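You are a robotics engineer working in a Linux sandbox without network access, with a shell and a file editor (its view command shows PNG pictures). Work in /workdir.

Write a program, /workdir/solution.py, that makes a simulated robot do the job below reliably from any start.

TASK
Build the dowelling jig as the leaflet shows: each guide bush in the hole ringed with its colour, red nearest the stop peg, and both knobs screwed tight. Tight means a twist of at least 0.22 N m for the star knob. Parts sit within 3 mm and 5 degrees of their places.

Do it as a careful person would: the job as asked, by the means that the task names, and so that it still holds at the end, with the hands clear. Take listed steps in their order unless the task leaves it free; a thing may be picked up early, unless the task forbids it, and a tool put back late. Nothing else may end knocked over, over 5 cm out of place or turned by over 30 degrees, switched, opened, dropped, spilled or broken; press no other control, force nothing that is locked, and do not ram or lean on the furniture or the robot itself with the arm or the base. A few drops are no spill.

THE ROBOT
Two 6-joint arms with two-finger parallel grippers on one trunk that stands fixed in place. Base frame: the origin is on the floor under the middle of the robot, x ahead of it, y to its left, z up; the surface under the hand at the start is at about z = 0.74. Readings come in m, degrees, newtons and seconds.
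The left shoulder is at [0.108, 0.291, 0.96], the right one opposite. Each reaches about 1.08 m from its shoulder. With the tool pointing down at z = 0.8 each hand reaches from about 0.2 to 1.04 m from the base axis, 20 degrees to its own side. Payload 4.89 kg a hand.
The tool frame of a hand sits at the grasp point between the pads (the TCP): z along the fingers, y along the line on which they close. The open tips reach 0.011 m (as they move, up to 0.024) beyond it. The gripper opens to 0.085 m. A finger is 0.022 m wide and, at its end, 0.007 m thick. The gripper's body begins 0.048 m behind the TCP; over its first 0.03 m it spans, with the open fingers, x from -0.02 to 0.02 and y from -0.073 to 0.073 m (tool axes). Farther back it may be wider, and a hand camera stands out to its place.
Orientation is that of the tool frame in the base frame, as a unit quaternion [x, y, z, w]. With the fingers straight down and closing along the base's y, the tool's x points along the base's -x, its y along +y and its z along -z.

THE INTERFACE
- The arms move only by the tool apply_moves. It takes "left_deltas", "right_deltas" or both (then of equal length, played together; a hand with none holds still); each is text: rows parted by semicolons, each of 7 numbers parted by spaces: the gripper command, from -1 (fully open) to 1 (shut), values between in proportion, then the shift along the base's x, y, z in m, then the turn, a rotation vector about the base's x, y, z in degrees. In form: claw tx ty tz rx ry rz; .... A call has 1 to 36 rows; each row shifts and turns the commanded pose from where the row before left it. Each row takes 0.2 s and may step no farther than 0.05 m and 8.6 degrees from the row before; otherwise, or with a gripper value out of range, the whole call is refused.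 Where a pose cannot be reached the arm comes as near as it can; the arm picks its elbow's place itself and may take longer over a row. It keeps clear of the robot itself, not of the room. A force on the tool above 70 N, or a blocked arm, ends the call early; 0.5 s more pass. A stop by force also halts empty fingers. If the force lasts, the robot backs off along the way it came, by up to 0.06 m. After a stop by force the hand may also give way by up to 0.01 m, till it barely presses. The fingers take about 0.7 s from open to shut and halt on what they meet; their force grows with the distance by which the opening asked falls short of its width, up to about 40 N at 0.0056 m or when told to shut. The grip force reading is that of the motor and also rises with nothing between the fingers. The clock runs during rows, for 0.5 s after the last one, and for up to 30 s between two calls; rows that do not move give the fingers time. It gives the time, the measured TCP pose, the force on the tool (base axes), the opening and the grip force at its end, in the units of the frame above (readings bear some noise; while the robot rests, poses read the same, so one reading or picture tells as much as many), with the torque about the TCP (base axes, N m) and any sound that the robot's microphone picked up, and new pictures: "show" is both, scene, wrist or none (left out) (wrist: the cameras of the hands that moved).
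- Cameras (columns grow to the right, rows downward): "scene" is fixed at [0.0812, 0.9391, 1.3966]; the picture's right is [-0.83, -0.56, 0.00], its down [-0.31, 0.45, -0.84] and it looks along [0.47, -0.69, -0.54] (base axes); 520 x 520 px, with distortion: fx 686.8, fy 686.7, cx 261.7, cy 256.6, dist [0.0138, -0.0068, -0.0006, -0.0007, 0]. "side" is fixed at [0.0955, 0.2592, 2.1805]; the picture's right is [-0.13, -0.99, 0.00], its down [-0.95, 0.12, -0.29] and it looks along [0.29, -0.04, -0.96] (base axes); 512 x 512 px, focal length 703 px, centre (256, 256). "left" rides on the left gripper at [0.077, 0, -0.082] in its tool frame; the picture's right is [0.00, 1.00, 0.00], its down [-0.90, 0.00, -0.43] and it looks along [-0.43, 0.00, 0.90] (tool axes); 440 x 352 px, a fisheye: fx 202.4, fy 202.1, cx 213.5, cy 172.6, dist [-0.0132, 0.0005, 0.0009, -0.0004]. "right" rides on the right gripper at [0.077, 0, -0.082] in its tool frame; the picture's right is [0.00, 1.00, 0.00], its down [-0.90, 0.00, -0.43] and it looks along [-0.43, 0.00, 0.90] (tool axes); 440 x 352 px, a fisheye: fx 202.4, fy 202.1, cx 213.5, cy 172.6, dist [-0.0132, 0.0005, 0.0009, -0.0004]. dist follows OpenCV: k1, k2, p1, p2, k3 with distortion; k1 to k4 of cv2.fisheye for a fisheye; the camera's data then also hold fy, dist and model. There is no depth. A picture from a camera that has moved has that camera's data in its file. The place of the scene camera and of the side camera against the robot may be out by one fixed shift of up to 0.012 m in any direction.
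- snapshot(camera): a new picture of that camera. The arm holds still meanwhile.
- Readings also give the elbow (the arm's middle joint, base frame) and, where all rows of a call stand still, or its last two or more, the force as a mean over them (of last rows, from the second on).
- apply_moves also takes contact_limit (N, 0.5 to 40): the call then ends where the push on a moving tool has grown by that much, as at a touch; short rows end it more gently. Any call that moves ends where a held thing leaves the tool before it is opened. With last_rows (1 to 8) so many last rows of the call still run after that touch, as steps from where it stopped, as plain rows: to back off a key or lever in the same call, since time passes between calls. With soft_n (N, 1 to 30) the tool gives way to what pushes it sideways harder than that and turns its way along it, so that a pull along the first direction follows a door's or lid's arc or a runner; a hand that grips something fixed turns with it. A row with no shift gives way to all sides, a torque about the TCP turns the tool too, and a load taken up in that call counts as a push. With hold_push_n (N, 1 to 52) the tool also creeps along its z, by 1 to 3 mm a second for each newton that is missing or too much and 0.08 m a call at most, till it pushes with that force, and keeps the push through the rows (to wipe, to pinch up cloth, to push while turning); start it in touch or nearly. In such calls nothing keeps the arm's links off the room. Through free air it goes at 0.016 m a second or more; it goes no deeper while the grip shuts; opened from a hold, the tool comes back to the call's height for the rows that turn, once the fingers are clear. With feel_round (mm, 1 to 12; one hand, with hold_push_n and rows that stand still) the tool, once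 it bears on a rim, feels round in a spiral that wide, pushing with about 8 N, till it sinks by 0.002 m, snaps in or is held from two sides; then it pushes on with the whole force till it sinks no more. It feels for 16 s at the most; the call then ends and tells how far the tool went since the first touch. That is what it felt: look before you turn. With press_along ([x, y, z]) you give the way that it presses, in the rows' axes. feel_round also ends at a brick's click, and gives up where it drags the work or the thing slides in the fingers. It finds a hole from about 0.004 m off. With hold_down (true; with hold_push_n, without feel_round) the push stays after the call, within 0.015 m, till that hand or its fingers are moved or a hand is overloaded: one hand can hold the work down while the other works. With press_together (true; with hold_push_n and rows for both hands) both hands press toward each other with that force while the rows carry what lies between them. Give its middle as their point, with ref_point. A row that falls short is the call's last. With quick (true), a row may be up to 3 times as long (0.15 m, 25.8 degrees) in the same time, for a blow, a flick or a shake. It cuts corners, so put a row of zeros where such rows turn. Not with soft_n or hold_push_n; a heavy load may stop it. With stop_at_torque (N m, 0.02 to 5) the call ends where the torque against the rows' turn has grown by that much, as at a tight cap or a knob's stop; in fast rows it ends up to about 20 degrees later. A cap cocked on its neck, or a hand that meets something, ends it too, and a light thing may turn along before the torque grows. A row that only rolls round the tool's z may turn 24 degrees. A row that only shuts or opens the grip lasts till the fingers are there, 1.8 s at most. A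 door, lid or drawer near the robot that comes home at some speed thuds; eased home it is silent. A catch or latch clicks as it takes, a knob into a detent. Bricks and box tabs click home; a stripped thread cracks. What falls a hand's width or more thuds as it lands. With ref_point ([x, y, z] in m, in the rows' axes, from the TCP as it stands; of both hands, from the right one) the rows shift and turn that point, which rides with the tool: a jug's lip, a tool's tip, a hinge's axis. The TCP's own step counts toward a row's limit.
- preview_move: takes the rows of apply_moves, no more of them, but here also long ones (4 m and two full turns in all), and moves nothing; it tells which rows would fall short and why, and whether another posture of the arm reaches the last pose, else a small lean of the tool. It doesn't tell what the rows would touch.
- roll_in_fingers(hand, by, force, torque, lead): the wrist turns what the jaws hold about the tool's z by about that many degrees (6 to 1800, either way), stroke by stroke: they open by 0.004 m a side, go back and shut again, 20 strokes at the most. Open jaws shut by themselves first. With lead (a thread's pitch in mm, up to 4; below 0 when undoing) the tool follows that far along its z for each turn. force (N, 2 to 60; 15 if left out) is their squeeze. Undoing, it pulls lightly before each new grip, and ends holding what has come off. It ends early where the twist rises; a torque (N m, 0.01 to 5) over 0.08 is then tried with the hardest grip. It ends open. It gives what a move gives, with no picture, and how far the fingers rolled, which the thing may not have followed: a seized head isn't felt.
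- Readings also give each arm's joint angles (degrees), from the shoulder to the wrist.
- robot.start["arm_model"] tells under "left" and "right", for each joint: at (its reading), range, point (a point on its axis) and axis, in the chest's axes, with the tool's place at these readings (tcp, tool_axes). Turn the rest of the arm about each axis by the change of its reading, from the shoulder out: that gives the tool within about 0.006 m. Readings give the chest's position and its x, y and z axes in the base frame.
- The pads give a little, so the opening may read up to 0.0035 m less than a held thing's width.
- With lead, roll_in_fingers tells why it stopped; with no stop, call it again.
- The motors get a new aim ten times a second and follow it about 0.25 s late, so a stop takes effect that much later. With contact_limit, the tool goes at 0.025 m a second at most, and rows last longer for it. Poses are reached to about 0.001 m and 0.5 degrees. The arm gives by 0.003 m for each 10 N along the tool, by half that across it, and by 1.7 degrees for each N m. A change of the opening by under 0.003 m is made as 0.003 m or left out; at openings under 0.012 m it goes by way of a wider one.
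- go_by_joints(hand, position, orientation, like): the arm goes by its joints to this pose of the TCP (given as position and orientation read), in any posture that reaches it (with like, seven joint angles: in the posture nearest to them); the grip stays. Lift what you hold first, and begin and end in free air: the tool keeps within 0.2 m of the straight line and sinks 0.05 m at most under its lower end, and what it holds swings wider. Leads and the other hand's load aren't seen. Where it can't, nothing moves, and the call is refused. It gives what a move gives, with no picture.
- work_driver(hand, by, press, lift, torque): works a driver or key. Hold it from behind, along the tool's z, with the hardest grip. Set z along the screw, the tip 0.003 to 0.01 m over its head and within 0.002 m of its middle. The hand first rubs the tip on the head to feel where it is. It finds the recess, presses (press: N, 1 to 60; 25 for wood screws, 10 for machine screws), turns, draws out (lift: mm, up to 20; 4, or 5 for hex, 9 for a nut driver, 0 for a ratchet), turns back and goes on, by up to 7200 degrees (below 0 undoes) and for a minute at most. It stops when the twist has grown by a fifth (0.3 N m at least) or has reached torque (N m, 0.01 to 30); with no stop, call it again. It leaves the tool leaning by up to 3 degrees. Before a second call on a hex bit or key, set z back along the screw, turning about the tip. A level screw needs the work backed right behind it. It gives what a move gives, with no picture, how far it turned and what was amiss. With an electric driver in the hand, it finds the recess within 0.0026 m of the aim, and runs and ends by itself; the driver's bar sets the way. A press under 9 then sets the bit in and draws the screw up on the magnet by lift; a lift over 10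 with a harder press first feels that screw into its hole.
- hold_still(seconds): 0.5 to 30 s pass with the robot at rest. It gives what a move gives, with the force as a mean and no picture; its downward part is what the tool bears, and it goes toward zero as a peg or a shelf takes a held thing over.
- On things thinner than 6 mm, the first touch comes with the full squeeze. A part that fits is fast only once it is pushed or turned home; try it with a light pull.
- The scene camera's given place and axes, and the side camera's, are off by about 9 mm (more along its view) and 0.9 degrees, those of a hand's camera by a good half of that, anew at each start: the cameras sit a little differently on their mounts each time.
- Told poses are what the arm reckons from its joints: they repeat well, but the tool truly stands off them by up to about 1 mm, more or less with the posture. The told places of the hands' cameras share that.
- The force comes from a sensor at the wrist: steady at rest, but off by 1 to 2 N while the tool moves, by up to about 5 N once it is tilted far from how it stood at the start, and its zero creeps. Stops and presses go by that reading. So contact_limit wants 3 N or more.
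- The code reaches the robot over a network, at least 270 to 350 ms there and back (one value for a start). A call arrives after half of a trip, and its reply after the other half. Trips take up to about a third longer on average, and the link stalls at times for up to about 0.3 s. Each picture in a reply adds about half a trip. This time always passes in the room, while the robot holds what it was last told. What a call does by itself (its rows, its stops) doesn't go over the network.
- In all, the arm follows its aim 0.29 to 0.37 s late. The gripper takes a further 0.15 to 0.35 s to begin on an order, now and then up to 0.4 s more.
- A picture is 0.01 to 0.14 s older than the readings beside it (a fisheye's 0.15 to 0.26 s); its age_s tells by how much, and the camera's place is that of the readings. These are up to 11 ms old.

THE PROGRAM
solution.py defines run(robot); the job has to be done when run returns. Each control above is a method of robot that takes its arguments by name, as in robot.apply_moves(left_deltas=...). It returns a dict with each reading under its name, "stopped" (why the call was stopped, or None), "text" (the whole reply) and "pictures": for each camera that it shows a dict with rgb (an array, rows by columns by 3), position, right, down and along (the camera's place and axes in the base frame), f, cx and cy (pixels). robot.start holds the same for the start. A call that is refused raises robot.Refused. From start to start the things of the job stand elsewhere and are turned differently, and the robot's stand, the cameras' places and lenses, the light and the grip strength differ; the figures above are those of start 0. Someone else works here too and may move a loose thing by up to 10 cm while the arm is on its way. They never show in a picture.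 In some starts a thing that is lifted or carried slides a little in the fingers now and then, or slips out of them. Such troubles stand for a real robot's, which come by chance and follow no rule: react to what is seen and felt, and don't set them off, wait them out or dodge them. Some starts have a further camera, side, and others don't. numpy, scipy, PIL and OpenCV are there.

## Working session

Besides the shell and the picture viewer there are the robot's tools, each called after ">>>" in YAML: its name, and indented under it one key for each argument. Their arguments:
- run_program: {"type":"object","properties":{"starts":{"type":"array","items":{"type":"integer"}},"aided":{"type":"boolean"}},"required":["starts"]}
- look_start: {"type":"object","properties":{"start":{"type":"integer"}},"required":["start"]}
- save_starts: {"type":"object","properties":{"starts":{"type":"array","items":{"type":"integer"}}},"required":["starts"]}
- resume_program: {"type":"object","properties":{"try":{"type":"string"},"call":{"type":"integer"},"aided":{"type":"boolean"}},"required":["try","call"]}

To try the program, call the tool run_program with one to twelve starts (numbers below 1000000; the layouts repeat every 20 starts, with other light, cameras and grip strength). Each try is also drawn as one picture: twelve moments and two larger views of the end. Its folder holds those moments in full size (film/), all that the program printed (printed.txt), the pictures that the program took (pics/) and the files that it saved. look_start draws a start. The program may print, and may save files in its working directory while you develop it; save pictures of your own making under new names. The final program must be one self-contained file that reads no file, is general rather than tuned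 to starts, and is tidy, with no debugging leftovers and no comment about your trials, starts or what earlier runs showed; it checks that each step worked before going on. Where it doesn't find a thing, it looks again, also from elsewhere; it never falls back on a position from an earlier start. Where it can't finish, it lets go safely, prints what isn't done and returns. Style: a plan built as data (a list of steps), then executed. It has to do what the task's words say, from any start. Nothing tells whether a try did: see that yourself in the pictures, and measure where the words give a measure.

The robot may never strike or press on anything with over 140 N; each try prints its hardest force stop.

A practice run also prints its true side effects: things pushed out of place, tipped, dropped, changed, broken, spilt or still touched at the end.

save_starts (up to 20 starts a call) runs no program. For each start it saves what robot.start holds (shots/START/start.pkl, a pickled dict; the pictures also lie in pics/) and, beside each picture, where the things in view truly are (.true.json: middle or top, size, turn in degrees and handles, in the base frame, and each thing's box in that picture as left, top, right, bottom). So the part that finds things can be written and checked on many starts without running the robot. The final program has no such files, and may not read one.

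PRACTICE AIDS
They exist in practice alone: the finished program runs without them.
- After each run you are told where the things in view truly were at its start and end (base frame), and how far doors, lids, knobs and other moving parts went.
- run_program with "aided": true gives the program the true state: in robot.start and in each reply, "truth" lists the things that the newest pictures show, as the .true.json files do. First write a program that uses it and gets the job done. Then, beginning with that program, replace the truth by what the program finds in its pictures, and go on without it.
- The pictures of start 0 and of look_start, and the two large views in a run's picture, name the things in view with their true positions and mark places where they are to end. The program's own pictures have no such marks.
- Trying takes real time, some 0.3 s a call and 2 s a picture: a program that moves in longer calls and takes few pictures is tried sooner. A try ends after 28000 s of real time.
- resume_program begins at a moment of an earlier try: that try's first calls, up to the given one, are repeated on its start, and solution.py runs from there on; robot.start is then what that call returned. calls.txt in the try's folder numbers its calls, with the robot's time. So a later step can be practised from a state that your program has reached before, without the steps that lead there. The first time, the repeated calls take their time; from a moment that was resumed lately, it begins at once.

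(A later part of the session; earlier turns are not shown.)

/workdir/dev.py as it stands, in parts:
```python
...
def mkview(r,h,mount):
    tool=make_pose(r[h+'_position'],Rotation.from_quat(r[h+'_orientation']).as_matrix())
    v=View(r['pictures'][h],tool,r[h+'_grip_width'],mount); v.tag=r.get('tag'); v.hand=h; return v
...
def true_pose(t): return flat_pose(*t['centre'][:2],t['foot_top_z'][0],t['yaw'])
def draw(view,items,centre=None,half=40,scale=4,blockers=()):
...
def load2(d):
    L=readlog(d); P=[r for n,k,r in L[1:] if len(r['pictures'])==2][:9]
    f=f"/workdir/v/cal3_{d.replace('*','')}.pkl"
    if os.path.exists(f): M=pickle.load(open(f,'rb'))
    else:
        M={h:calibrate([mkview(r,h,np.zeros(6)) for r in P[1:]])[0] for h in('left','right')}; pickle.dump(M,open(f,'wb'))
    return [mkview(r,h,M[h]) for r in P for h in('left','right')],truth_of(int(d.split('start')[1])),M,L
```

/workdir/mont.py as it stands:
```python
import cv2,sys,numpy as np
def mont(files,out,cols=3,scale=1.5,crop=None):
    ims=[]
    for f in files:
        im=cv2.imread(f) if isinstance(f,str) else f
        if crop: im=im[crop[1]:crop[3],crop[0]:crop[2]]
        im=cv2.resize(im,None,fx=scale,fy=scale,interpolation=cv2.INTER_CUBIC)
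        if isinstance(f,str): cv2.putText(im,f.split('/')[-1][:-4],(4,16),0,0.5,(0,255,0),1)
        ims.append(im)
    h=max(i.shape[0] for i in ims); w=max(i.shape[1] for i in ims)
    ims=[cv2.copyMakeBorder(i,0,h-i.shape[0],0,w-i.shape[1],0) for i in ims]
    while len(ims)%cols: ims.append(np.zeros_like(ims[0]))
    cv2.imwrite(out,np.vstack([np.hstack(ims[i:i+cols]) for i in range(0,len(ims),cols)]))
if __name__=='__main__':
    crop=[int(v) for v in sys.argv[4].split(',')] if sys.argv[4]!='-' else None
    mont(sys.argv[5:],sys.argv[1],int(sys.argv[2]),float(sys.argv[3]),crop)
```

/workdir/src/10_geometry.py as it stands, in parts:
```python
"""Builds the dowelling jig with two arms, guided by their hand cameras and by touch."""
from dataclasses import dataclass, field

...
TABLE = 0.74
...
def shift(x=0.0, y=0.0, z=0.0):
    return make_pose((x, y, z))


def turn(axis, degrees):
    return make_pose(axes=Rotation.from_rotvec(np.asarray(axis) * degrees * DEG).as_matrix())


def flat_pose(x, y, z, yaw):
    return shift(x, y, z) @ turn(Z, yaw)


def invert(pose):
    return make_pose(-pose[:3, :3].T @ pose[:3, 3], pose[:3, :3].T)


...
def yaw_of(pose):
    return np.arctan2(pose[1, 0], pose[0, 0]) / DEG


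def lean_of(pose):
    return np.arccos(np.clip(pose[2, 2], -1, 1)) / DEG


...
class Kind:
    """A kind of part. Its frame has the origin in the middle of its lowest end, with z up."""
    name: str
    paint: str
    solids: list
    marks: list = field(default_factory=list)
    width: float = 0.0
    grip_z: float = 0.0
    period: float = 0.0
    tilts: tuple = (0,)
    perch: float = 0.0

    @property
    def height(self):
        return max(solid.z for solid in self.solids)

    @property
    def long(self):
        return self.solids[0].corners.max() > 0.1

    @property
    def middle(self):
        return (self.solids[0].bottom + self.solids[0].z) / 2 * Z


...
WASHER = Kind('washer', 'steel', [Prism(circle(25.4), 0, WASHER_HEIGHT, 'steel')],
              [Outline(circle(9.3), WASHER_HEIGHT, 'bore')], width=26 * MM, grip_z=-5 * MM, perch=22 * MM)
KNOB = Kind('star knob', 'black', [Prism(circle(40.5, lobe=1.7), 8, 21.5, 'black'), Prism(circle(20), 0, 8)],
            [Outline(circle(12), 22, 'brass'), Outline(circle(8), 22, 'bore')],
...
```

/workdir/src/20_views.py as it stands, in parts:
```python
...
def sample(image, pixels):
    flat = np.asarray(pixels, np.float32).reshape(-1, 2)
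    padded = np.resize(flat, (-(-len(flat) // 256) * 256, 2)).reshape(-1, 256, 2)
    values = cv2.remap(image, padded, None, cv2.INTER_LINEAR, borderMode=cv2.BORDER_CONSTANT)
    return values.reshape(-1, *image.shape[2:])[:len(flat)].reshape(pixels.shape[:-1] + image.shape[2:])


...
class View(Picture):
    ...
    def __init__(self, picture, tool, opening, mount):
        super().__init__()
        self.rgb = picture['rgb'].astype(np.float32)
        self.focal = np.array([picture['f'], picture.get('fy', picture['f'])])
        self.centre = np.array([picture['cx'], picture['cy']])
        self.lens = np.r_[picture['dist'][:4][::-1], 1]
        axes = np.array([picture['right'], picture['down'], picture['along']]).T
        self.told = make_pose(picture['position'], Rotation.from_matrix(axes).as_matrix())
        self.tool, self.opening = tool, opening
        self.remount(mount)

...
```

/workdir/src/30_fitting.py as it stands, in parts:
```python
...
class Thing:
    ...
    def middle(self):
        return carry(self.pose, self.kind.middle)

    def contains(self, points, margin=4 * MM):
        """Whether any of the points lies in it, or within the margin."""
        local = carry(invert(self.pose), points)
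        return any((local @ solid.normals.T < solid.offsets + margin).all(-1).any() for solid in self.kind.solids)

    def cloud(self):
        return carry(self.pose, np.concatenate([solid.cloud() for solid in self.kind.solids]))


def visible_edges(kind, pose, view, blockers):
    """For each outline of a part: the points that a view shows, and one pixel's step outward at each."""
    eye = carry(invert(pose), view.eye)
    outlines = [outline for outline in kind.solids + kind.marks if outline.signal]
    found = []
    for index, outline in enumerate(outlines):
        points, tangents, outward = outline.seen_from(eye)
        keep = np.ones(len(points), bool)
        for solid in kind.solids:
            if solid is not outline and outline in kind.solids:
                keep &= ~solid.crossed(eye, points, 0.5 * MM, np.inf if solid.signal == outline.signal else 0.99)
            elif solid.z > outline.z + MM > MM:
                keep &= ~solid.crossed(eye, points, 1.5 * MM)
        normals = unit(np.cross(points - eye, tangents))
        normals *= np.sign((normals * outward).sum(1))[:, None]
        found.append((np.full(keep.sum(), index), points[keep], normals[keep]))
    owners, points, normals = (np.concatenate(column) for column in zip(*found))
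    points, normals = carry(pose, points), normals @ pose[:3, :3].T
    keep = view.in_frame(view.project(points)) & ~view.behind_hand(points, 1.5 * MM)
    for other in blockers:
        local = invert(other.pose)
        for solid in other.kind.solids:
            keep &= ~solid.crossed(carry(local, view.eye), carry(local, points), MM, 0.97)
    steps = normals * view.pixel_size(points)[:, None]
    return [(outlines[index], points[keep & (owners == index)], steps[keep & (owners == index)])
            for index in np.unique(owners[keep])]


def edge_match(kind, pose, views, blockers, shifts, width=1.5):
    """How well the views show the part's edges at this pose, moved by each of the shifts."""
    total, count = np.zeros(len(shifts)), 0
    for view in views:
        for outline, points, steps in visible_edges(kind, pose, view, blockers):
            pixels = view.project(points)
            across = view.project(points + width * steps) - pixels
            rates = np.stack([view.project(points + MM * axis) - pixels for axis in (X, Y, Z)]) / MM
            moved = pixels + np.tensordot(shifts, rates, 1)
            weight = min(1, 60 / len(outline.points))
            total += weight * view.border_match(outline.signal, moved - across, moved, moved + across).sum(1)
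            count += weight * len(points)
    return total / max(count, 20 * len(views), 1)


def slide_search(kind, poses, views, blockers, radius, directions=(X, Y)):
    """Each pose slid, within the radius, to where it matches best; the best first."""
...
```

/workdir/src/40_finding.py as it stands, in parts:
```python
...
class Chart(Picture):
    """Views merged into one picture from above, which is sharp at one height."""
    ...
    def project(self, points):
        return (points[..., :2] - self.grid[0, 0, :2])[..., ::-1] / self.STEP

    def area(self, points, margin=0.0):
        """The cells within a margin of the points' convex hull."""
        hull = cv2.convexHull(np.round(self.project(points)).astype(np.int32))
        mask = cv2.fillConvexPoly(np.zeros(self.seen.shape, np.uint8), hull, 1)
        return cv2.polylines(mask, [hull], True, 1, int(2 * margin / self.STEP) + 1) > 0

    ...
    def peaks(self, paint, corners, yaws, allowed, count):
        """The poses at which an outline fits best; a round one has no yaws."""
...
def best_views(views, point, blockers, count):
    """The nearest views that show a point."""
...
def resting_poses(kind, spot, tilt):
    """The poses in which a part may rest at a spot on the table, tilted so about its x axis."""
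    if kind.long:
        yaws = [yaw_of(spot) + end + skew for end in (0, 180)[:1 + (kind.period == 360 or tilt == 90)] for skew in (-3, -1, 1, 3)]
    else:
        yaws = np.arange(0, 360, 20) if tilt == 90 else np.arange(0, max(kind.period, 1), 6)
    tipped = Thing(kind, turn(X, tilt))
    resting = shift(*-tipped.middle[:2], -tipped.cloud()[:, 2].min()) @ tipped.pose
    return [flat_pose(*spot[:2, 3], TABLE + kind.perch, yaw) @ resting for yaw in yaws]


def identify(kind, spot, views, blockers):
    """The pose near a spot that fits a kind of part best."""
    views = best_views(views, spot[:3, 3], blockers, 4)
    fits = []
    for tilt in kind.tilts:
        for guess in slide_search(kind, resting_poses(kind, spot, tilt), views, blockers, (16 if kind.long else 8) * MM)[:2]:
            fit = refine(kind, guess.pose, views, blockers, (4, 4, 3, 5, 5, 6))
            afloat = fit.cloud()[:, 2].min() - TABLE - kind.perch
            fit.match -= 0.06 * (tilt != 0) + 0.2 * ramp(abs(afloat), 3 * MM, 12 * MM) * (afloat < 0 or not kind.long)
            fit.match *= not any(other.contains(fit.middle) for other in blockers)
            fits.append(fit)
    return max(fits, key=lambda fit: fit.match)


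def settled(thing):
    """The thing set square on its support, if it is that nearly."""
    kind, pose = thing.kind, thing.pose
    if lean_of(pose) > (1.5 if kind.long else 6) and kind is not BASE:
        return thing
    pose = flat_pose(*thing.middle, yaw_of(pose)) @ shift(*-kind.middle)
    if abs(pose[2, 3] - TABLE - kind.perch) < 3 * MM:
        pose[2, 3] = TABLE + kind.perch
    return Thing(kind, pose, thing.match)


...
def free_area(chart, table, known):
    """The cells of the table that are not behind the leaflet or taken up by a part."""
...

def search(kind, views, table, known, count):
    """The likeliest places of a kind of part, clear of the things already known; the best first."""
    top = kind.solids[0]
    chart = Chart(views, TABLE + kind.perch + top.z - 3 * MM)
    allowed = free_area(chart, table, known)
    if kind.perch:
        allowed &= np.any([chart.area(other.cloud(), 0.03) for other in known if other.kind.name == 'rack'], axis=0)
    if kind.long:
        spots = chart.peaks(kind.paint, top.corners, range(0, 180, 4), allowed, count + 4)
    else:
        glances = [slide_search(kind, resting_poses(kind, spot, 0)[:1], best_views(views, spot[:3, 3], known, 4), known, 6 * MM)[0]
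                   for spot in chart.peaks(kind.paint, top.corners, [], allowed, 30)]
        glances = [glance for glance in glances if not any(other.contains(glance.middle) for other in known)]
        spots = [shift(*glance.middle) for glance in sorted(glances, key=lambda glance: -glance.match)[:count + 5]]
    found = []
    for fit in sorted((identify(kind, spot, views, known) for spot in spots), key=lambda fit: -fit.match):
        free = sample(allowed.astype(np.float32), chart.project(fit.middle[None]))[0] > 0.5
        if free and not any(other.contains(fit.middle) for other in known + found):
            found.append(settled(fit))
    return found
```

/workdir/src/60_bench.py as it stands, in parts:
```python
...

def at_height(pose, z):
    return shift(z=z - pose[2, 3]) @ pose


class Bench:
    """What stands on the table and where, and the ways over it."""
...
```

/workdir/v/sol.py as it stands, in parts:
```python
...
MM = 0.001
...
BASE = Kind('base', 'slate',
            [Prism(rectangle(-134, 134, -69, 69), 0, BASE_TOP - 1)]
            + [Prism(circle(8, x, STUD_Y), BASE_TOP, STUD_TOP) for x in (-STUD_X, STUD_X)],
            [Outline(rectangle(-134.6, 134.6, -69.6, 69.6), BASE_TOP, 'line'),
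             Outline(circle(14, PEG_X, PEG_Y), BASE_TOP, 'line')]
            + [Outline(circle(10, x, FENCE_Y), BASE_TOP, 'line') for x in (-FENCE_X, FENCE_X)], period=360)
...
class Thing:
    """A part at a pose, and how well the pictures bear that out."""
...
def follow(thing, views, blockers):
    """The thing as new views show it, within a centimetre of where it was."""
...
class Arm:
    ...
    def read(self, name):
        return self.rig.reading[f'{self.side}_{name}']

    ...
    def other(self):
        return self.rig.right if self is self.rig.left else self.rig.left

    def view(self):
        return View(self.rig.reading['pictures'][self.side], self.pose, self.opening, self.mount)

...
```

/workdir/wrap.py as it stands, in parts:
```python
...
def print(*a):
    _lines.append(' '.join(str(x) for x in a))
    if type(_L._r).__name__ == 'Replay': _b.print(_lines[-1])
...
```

View /workdir/v/m.png

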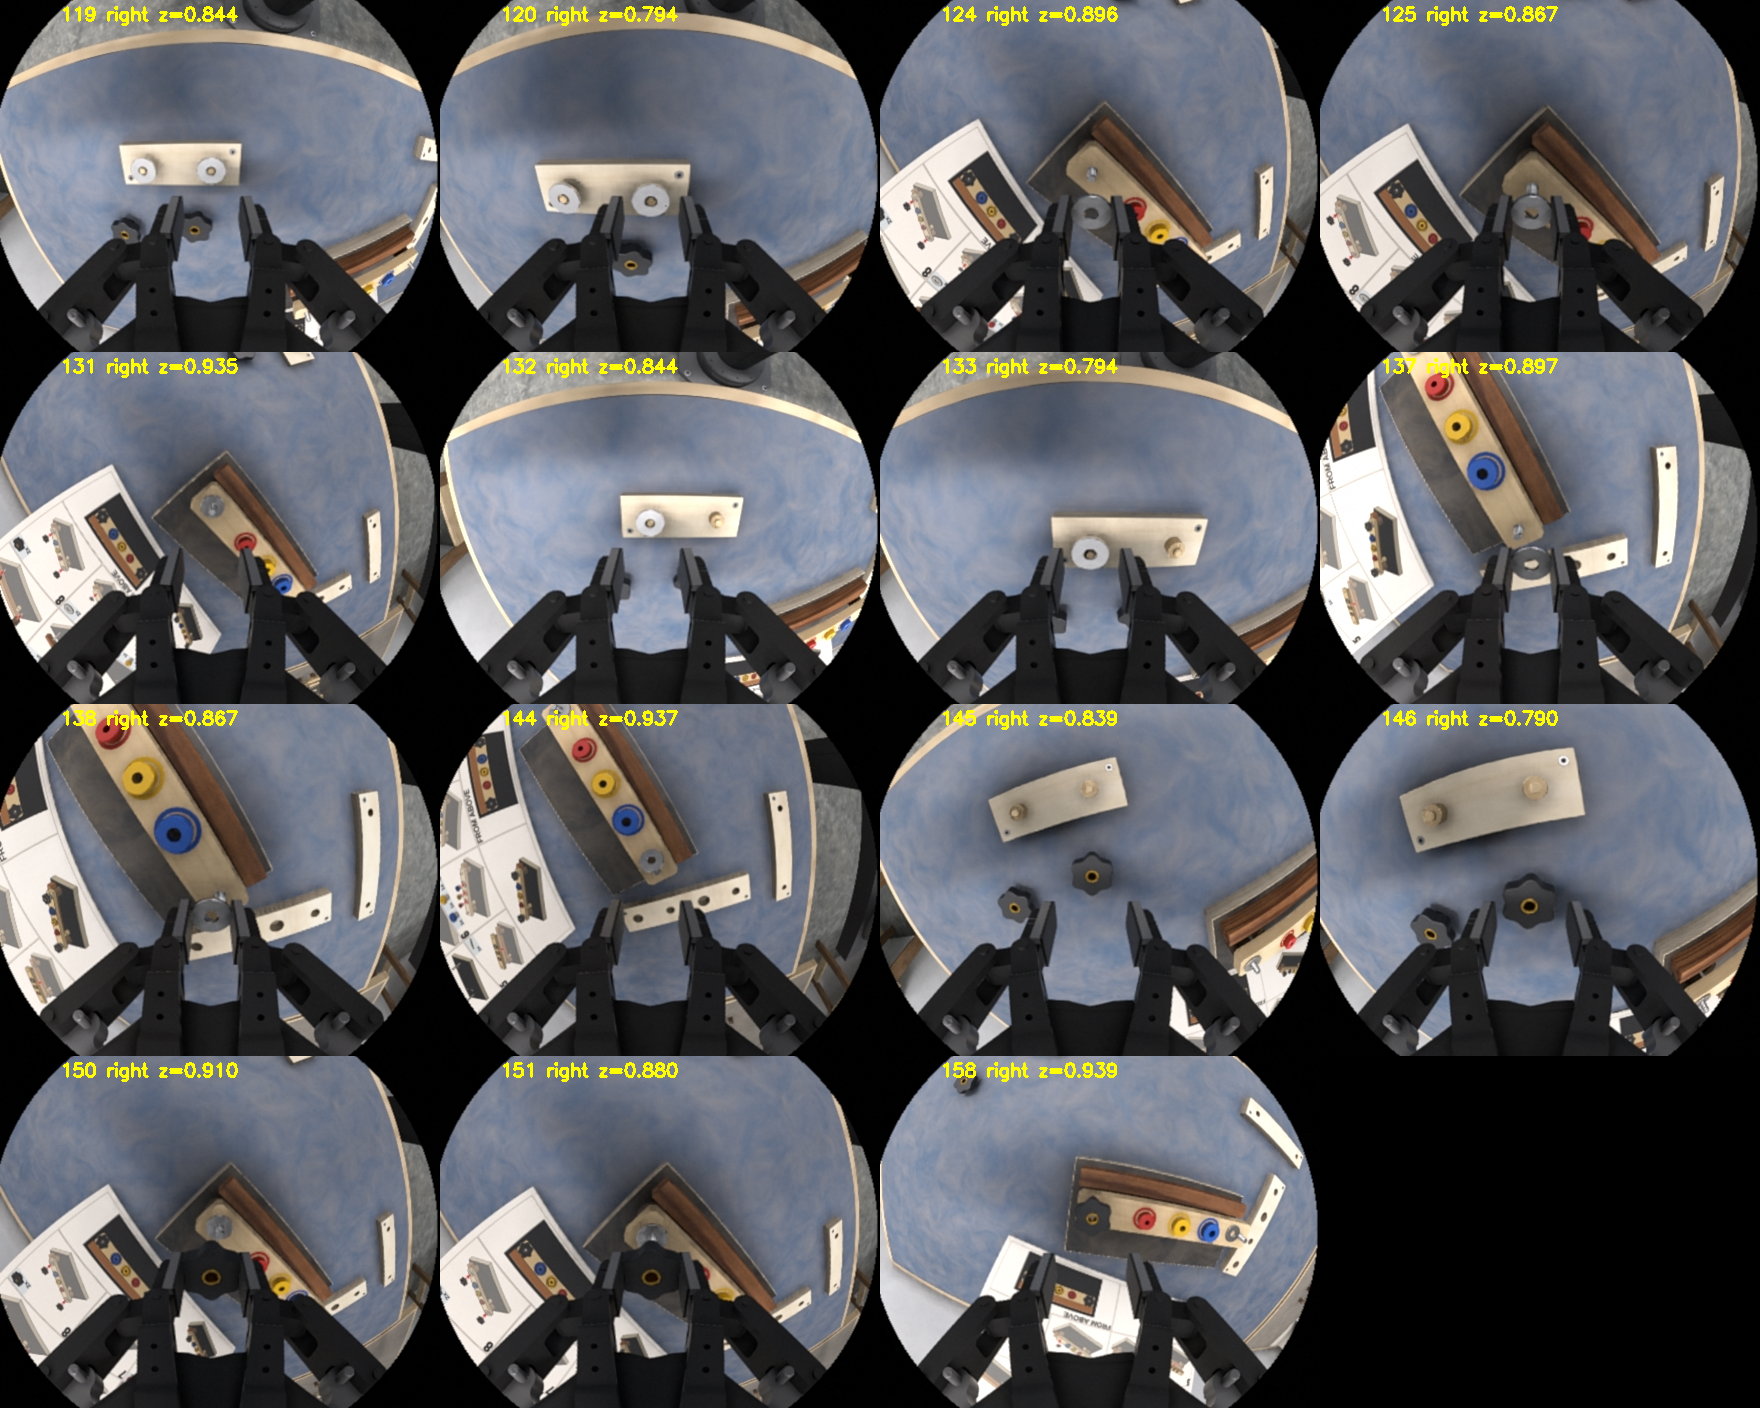

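```bash
cd /workdir; cat fake.py; cat > t8.py <<'E'
from dev import *
V,T,M,L=load2('010_start48')
b=[t for t in T if t['name']=='black jig base'][0]
ims=[]
for i,(n,k,r) in enumerate(L):
    if i>=24:
        for h in r['pictures']:
            v=mkview(r,h,M[h])
            pose=true_pose(b)
            f=follow(Thing(BASE,pose),[v],[])
            print(i,h,f.match,(f.pose[:3,3]-pose[:3,3])/MM)
            ims.append(draw(v,[(BASE,pose)],None,scale=2))
mont(ims[:6],'v/m.png',2,1)
E
python3 t8.py
```

```text
# dry run: kinematic robot, pictures from a recorded survey, to catch coding slips
from dev import *
import solution
class Replay:
    Refused=Exception
    def __init__(s,d):
        s.L=readlog(d); s.start=s.L[0][2]; s.i=0
    def __getattr__(s,n):
        def f(**kw):
            s.i+=1
            if s.i>=len(s.L) or s.L[s.i][0]!=n: raise SystemExit(f'log ends at {s.i} {n} {kw}')
            return s.L[s.i][2]
        return f
if __name__=='__main__': solution.run(Replay(sys.argv[1]))
25 left 0.7083587186350699 [ 0.47  0.22 -0.01]
26 left 0.8052500560316124 [ 0.73  0.4  -0.01]
31 left 0.6849506392447817 [ 0.81  0.4  -0.01]
32 left 0.4279747413750631 [0.78 0.53 0.  ]
33 left 0.5788421623785228 [1.05 0.41 0.  ]
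37 left 0.12242714744269947 [ 0.88  0.29 -0.  ]
```

View /workdir/v/m.png

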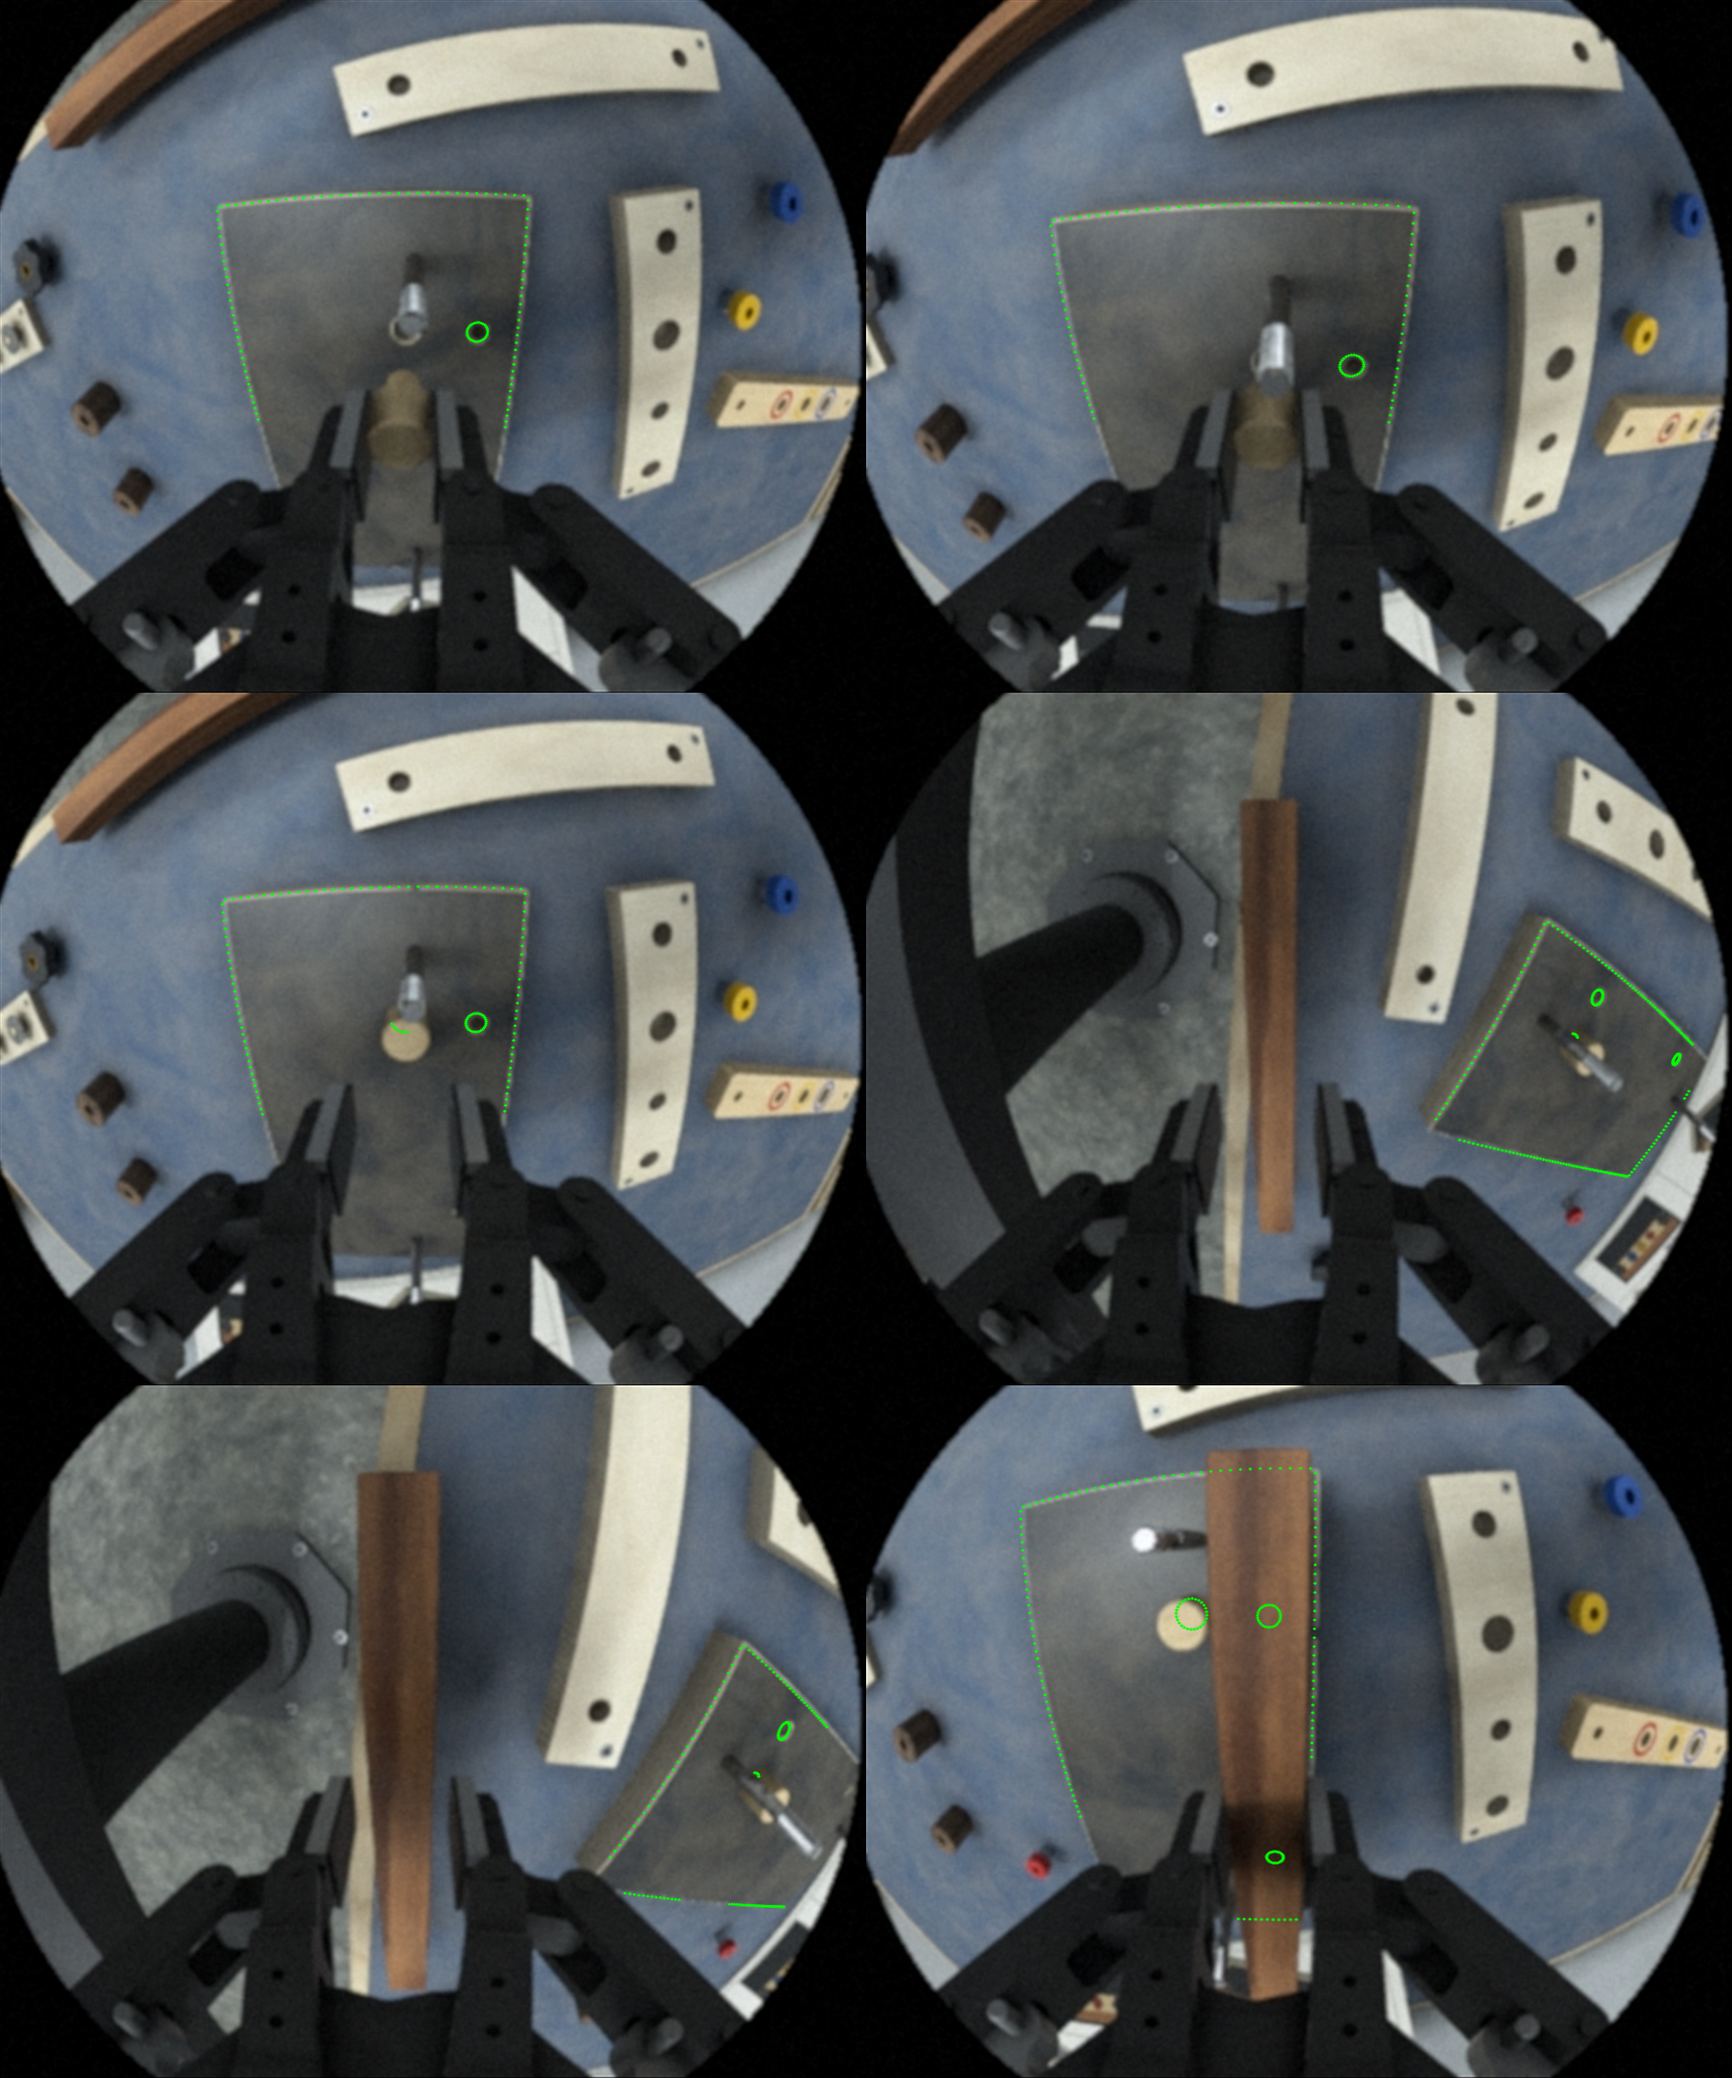

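```bash
cd /workdir; cp -r src v/src_v1; python3 - <<'E'
import re
def sub(f,a,b,n=1):
    s=open(f).read(); assert s.count(a)>=1,(f,a); open(f,'w').write(s.replace(a,b) if n==0 else s.replace(a,b,n))
g='src/10_geometry.py'
sub(g,'from dataclasses import dataclass, field','from dataclasses import dataclass, field, replace')
sub(g,'''    """A kind of part. Its frame has the origin in the middle of its lowest end, with z up."""''',
'''    """A kind of part. Its frame has the origin in the middle of its lowest end, with z up.

    width, grip_z: what the fingers span, and the height of their tips. period: the turn after which it looks the same.
    tilts: how it may lie. perch: how high it is laid out. parts: things that ride on it, in its frame.
    """''')
sub(g,'''    perch: float = 0.0

    @property
    def height(self):
        return max(solid.z for solid in self.solids)
''','''    perch: float = 0.0
    parts: tuple = ()

    @property
    def deck(self):
        return max(outline.z for outline in self.solids[:1] + self.marks)
''')
sub(g,"KNOB = Kind(","FLAT_WASHER = replace(WASHER, grip_z=0.5 * MM, perch=0.0)\nKNOB = Kind(")
v='src/20_views.py'
sub(v,'''        self.tool, self.opening = tool, opening
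''','''        self.tool, self.opening, self.held = tool, opening, []
''')
f='src/30_fitting.py'
sub(f,'''def visible_edges(kind, pose, view, blockers):
    """For each outline of a part: the points that a view shows, and one pixel's step outward at each."""
''','''def own_edges(kind, pose, view, blockers):
    """For each outline of a part: the points that a view shows, and one pixel's step outward at each."""
''')
sub(f,'''def edge_match(''','''def visible_edges(kind, pose, view, blockers):
    members = [Thing(kind, pose)] + [Thing(part.kind, pose @ part.pose) for part in kind.parts]
    others = members + blockers + view.held
    return [edge for member in members
            for edge in own_edges(member.kind, member.pose, view, [other for other in others if other is not member])]


def edge_match(''')
f='src/40_finding.py'
sub(f,'''    """The poses in which a part may rest at a spot on the table, tilted so about its x axis."""''','''    """The poses in which a part may rest on a spot, tilted so about its x axis."""''')
sub(f,"flat_pose(*spot[:2, 3], TABLE + kind.perch, yaw) @ resting","flat_pose(*spot[:3, 3], yaw) @ resting")
sub(f,"views = best_views(views, spot[:3, 3], blockers, 4)","views = best_views(views, spot[:3, 3] + kind.deck * Z, blockers, 4)")
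sub(f,"afloat = fit.cloud()[:, 2].min() - TABLE - kind.perch","afloat = fit.cloud()[:, 2].min() - spot[2, 3]")
sub(f,'''def settled(thing):
    """The thing set square on its support, if it is that nearly."""
    kind, pose = thing.kind, thing.pose
    if lean_of(pose) > (1.5 if kind.long else 6) and kind is not BASE:
        return thing
    pose = flat_pose(*thing.middle, yaw_of(pose)) @ shift(*-kind.middle)
    if abs(pose[2, 3] - TABLE - kind.perch) < 3 * MM:
        pose[2, 3] = TABLE + kind.perch
    return Thing(kind, pose, thing.match)
''','''def settled(thing, level):
    """The thing set square and down on a level, where it is that nearly."""
    kind, pose = thing.kind, thing.pose
    for tilt in kind.tilts:
        upright = pose @ turn(X, -tilt)
        if lean_of(upright) < (1.5 if kind.long else 6) or not kind.width:
            pose = flat_pose(*thing.middle, yaw_of(upright)) @ turn(X, tilt) @ shift(*-kind.middle)
            afloat = (Thing(kind, pose).cloud()[:, 2].min() if tilt else pose[2, 3]) - level
            return Thing(kind, shift(z=-afloat * (abs(afloat) < 3 * MM)) @ pose, thing.match)
    return thing
''')
s=open(f).read()
i=s.index('def search(')
s=s[:i]+'''def search(kind, views, table, known, count, support=None):
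    """The likeliest places of a kind of part, on the table or on a support, clear of the things known; the best first."""
    top = kind.solids[0]
    level = support.pose[2, 3] + support.kind.deck if support else TABLE + kind.perch
    chart = Chart(views, level + top.z - 3 * MM)
    allowed = free_area(chart, table, [other for other in known if other.cloud()[:, 2].max() > level + MM])
    if support:
        allowed &= chart.area(support.cloud())
    elif kind.perch:
        allowed &= np.any([chart.area(other.cloud(), 0.03) for other in known if other.kind.name == 'rack'], axis=0)
    if kind.long:
        spots = [at_height(spot, level) for spot in chart.peaks(kind.paint, top.corners, range(0, 180, 4), allowed, count + 4)]
    else:
        glances = [slide_search(kind, [at_height(spot, level)], best_views(views, spot[:3, 3], known, 4), known, 6 * MM)[0]
                   for spot in chart.peaks(kind.paint, top.corners, [], allowed, 30)]
        glances = [glance for glance in glances if not any(other.contains(glance.middle, MM) for other in known)]
        spots = [glance.pose for glance in sorted(glances, key=lambda glance: -glance.match)[:count + 5]]
    found = []
    for fit in sorted((identify(kind, spot, views, known) for spot in spots), key=lambda fit: -fit.match):
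        free = sample(allowed.astype(np.float32), chart.project(fit.middle[None]))[0] > 0.5
        if free and not any(other.contains(fit.middle, MM) for other in known + found):
            found.append(settled(fit, level))
    return found
'''
s=s.replace("fit.match *= not any(other.contains(fit.middle) for other in blockers)","fit.match *= not any(other.contains(fit.middle, MM) for other in blockers)")
open(f,'w').write(s)
sub(g,'''def invert(pose):''','''def at_height(pose, z):
    return shift(z=z - pose[2, 3]) @ pose


def invert(pose):''')
sub(g,'def contains','def contains') if False else None
sub('src/30_fitting.py','def contains(self, points, margin=4 * MM):','def contains(self, points, margin):')
b='src/60_bench.py'
sub(b,'''def at_height(pose, z):
    return shift(z=z - pose[2, 3]) @ pose


''','')
E
cat t4.py; cat t4.sh
```

```text
from dev import *
INV={v:k for k,v in KIND.items()}
for s in sys.argv[1:]:
    V,T,_,_=load2(s)
    t0=time.time()
    tab=table_top(V); lf=find_leaflet(V)
    t=[t for t in T if 'leaflet' in t['name']][0]
    c=carry(flat_pose(*lf.pose[:3,3],yaw_of(lf.pose)),[0,0.096,0])
    out=f"{s} leaf {lf.match:.2f} d{(c[:2]-t['centre'][:2])/MM} sl{lean_of(lf.pose):.0f}"
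    known=[lf]
    for k,n in((BASE,1),(BAR,1),(FENCE,1),(WASHER,2),(RED,1),(YELLOW,1),(BLUE,1),(SPACER,2),(KNOB,2),(PEG,1)):
        F=search(k,V,tab,known,n); known+=F[:n]
        if k is FENCE:
            R=find_racks(V,tab,known); known+=R; out+=' racks'+str([tuple(int(x) for x in np.ptp(r.kind.solids[0].corners,axis=0)/MM) for r in R])
        out+=' '+k.name[:4]
        for f in F[:n]:
            c=carry(f.pose,[0,0,k.height/2])
            t=min([t for t in T if t['name']==INV[k]],key=lambda t:np.linalg.norm(c-t['centre']))
            e=np.linalg.norm(c-t['centre'])/MM; dl=abs(lean_of(f.pose)-t['tilt']); dy=abs(wrap(yaw_of(f.pose)-t['yaw'],k.period)) if k.period else 0
            out+=f" {f.match:.2f}"+(f"!!(e{e:.0f} l{lean_of(f.pose):.0f}/{t['tilt']} y{dy:.0f} {c})" if e>3 or dl>6 or dy>4 else '')
        out+=f"/{F[n].match:.2f}" if len(F)>n else '/-'
        if k is not FENCE and len(F)>n and F[n].match>0.42: out+=str(F[n].middle[:2])
    print(out,f'{time.time()-t0:.0f}s',flush=True)
(OMP_NUM_THREADS=1 python3 t4.py 009_start4{0,2,3,6} > v/o1.txt 2>&1 & sleep 2; OMP_NUM_THREADS=1 python3 t4.py 009_start{48,54,57,58} > v/o2.txt 2>&1; wait); cat v/o1.txt v/o2.txt
```

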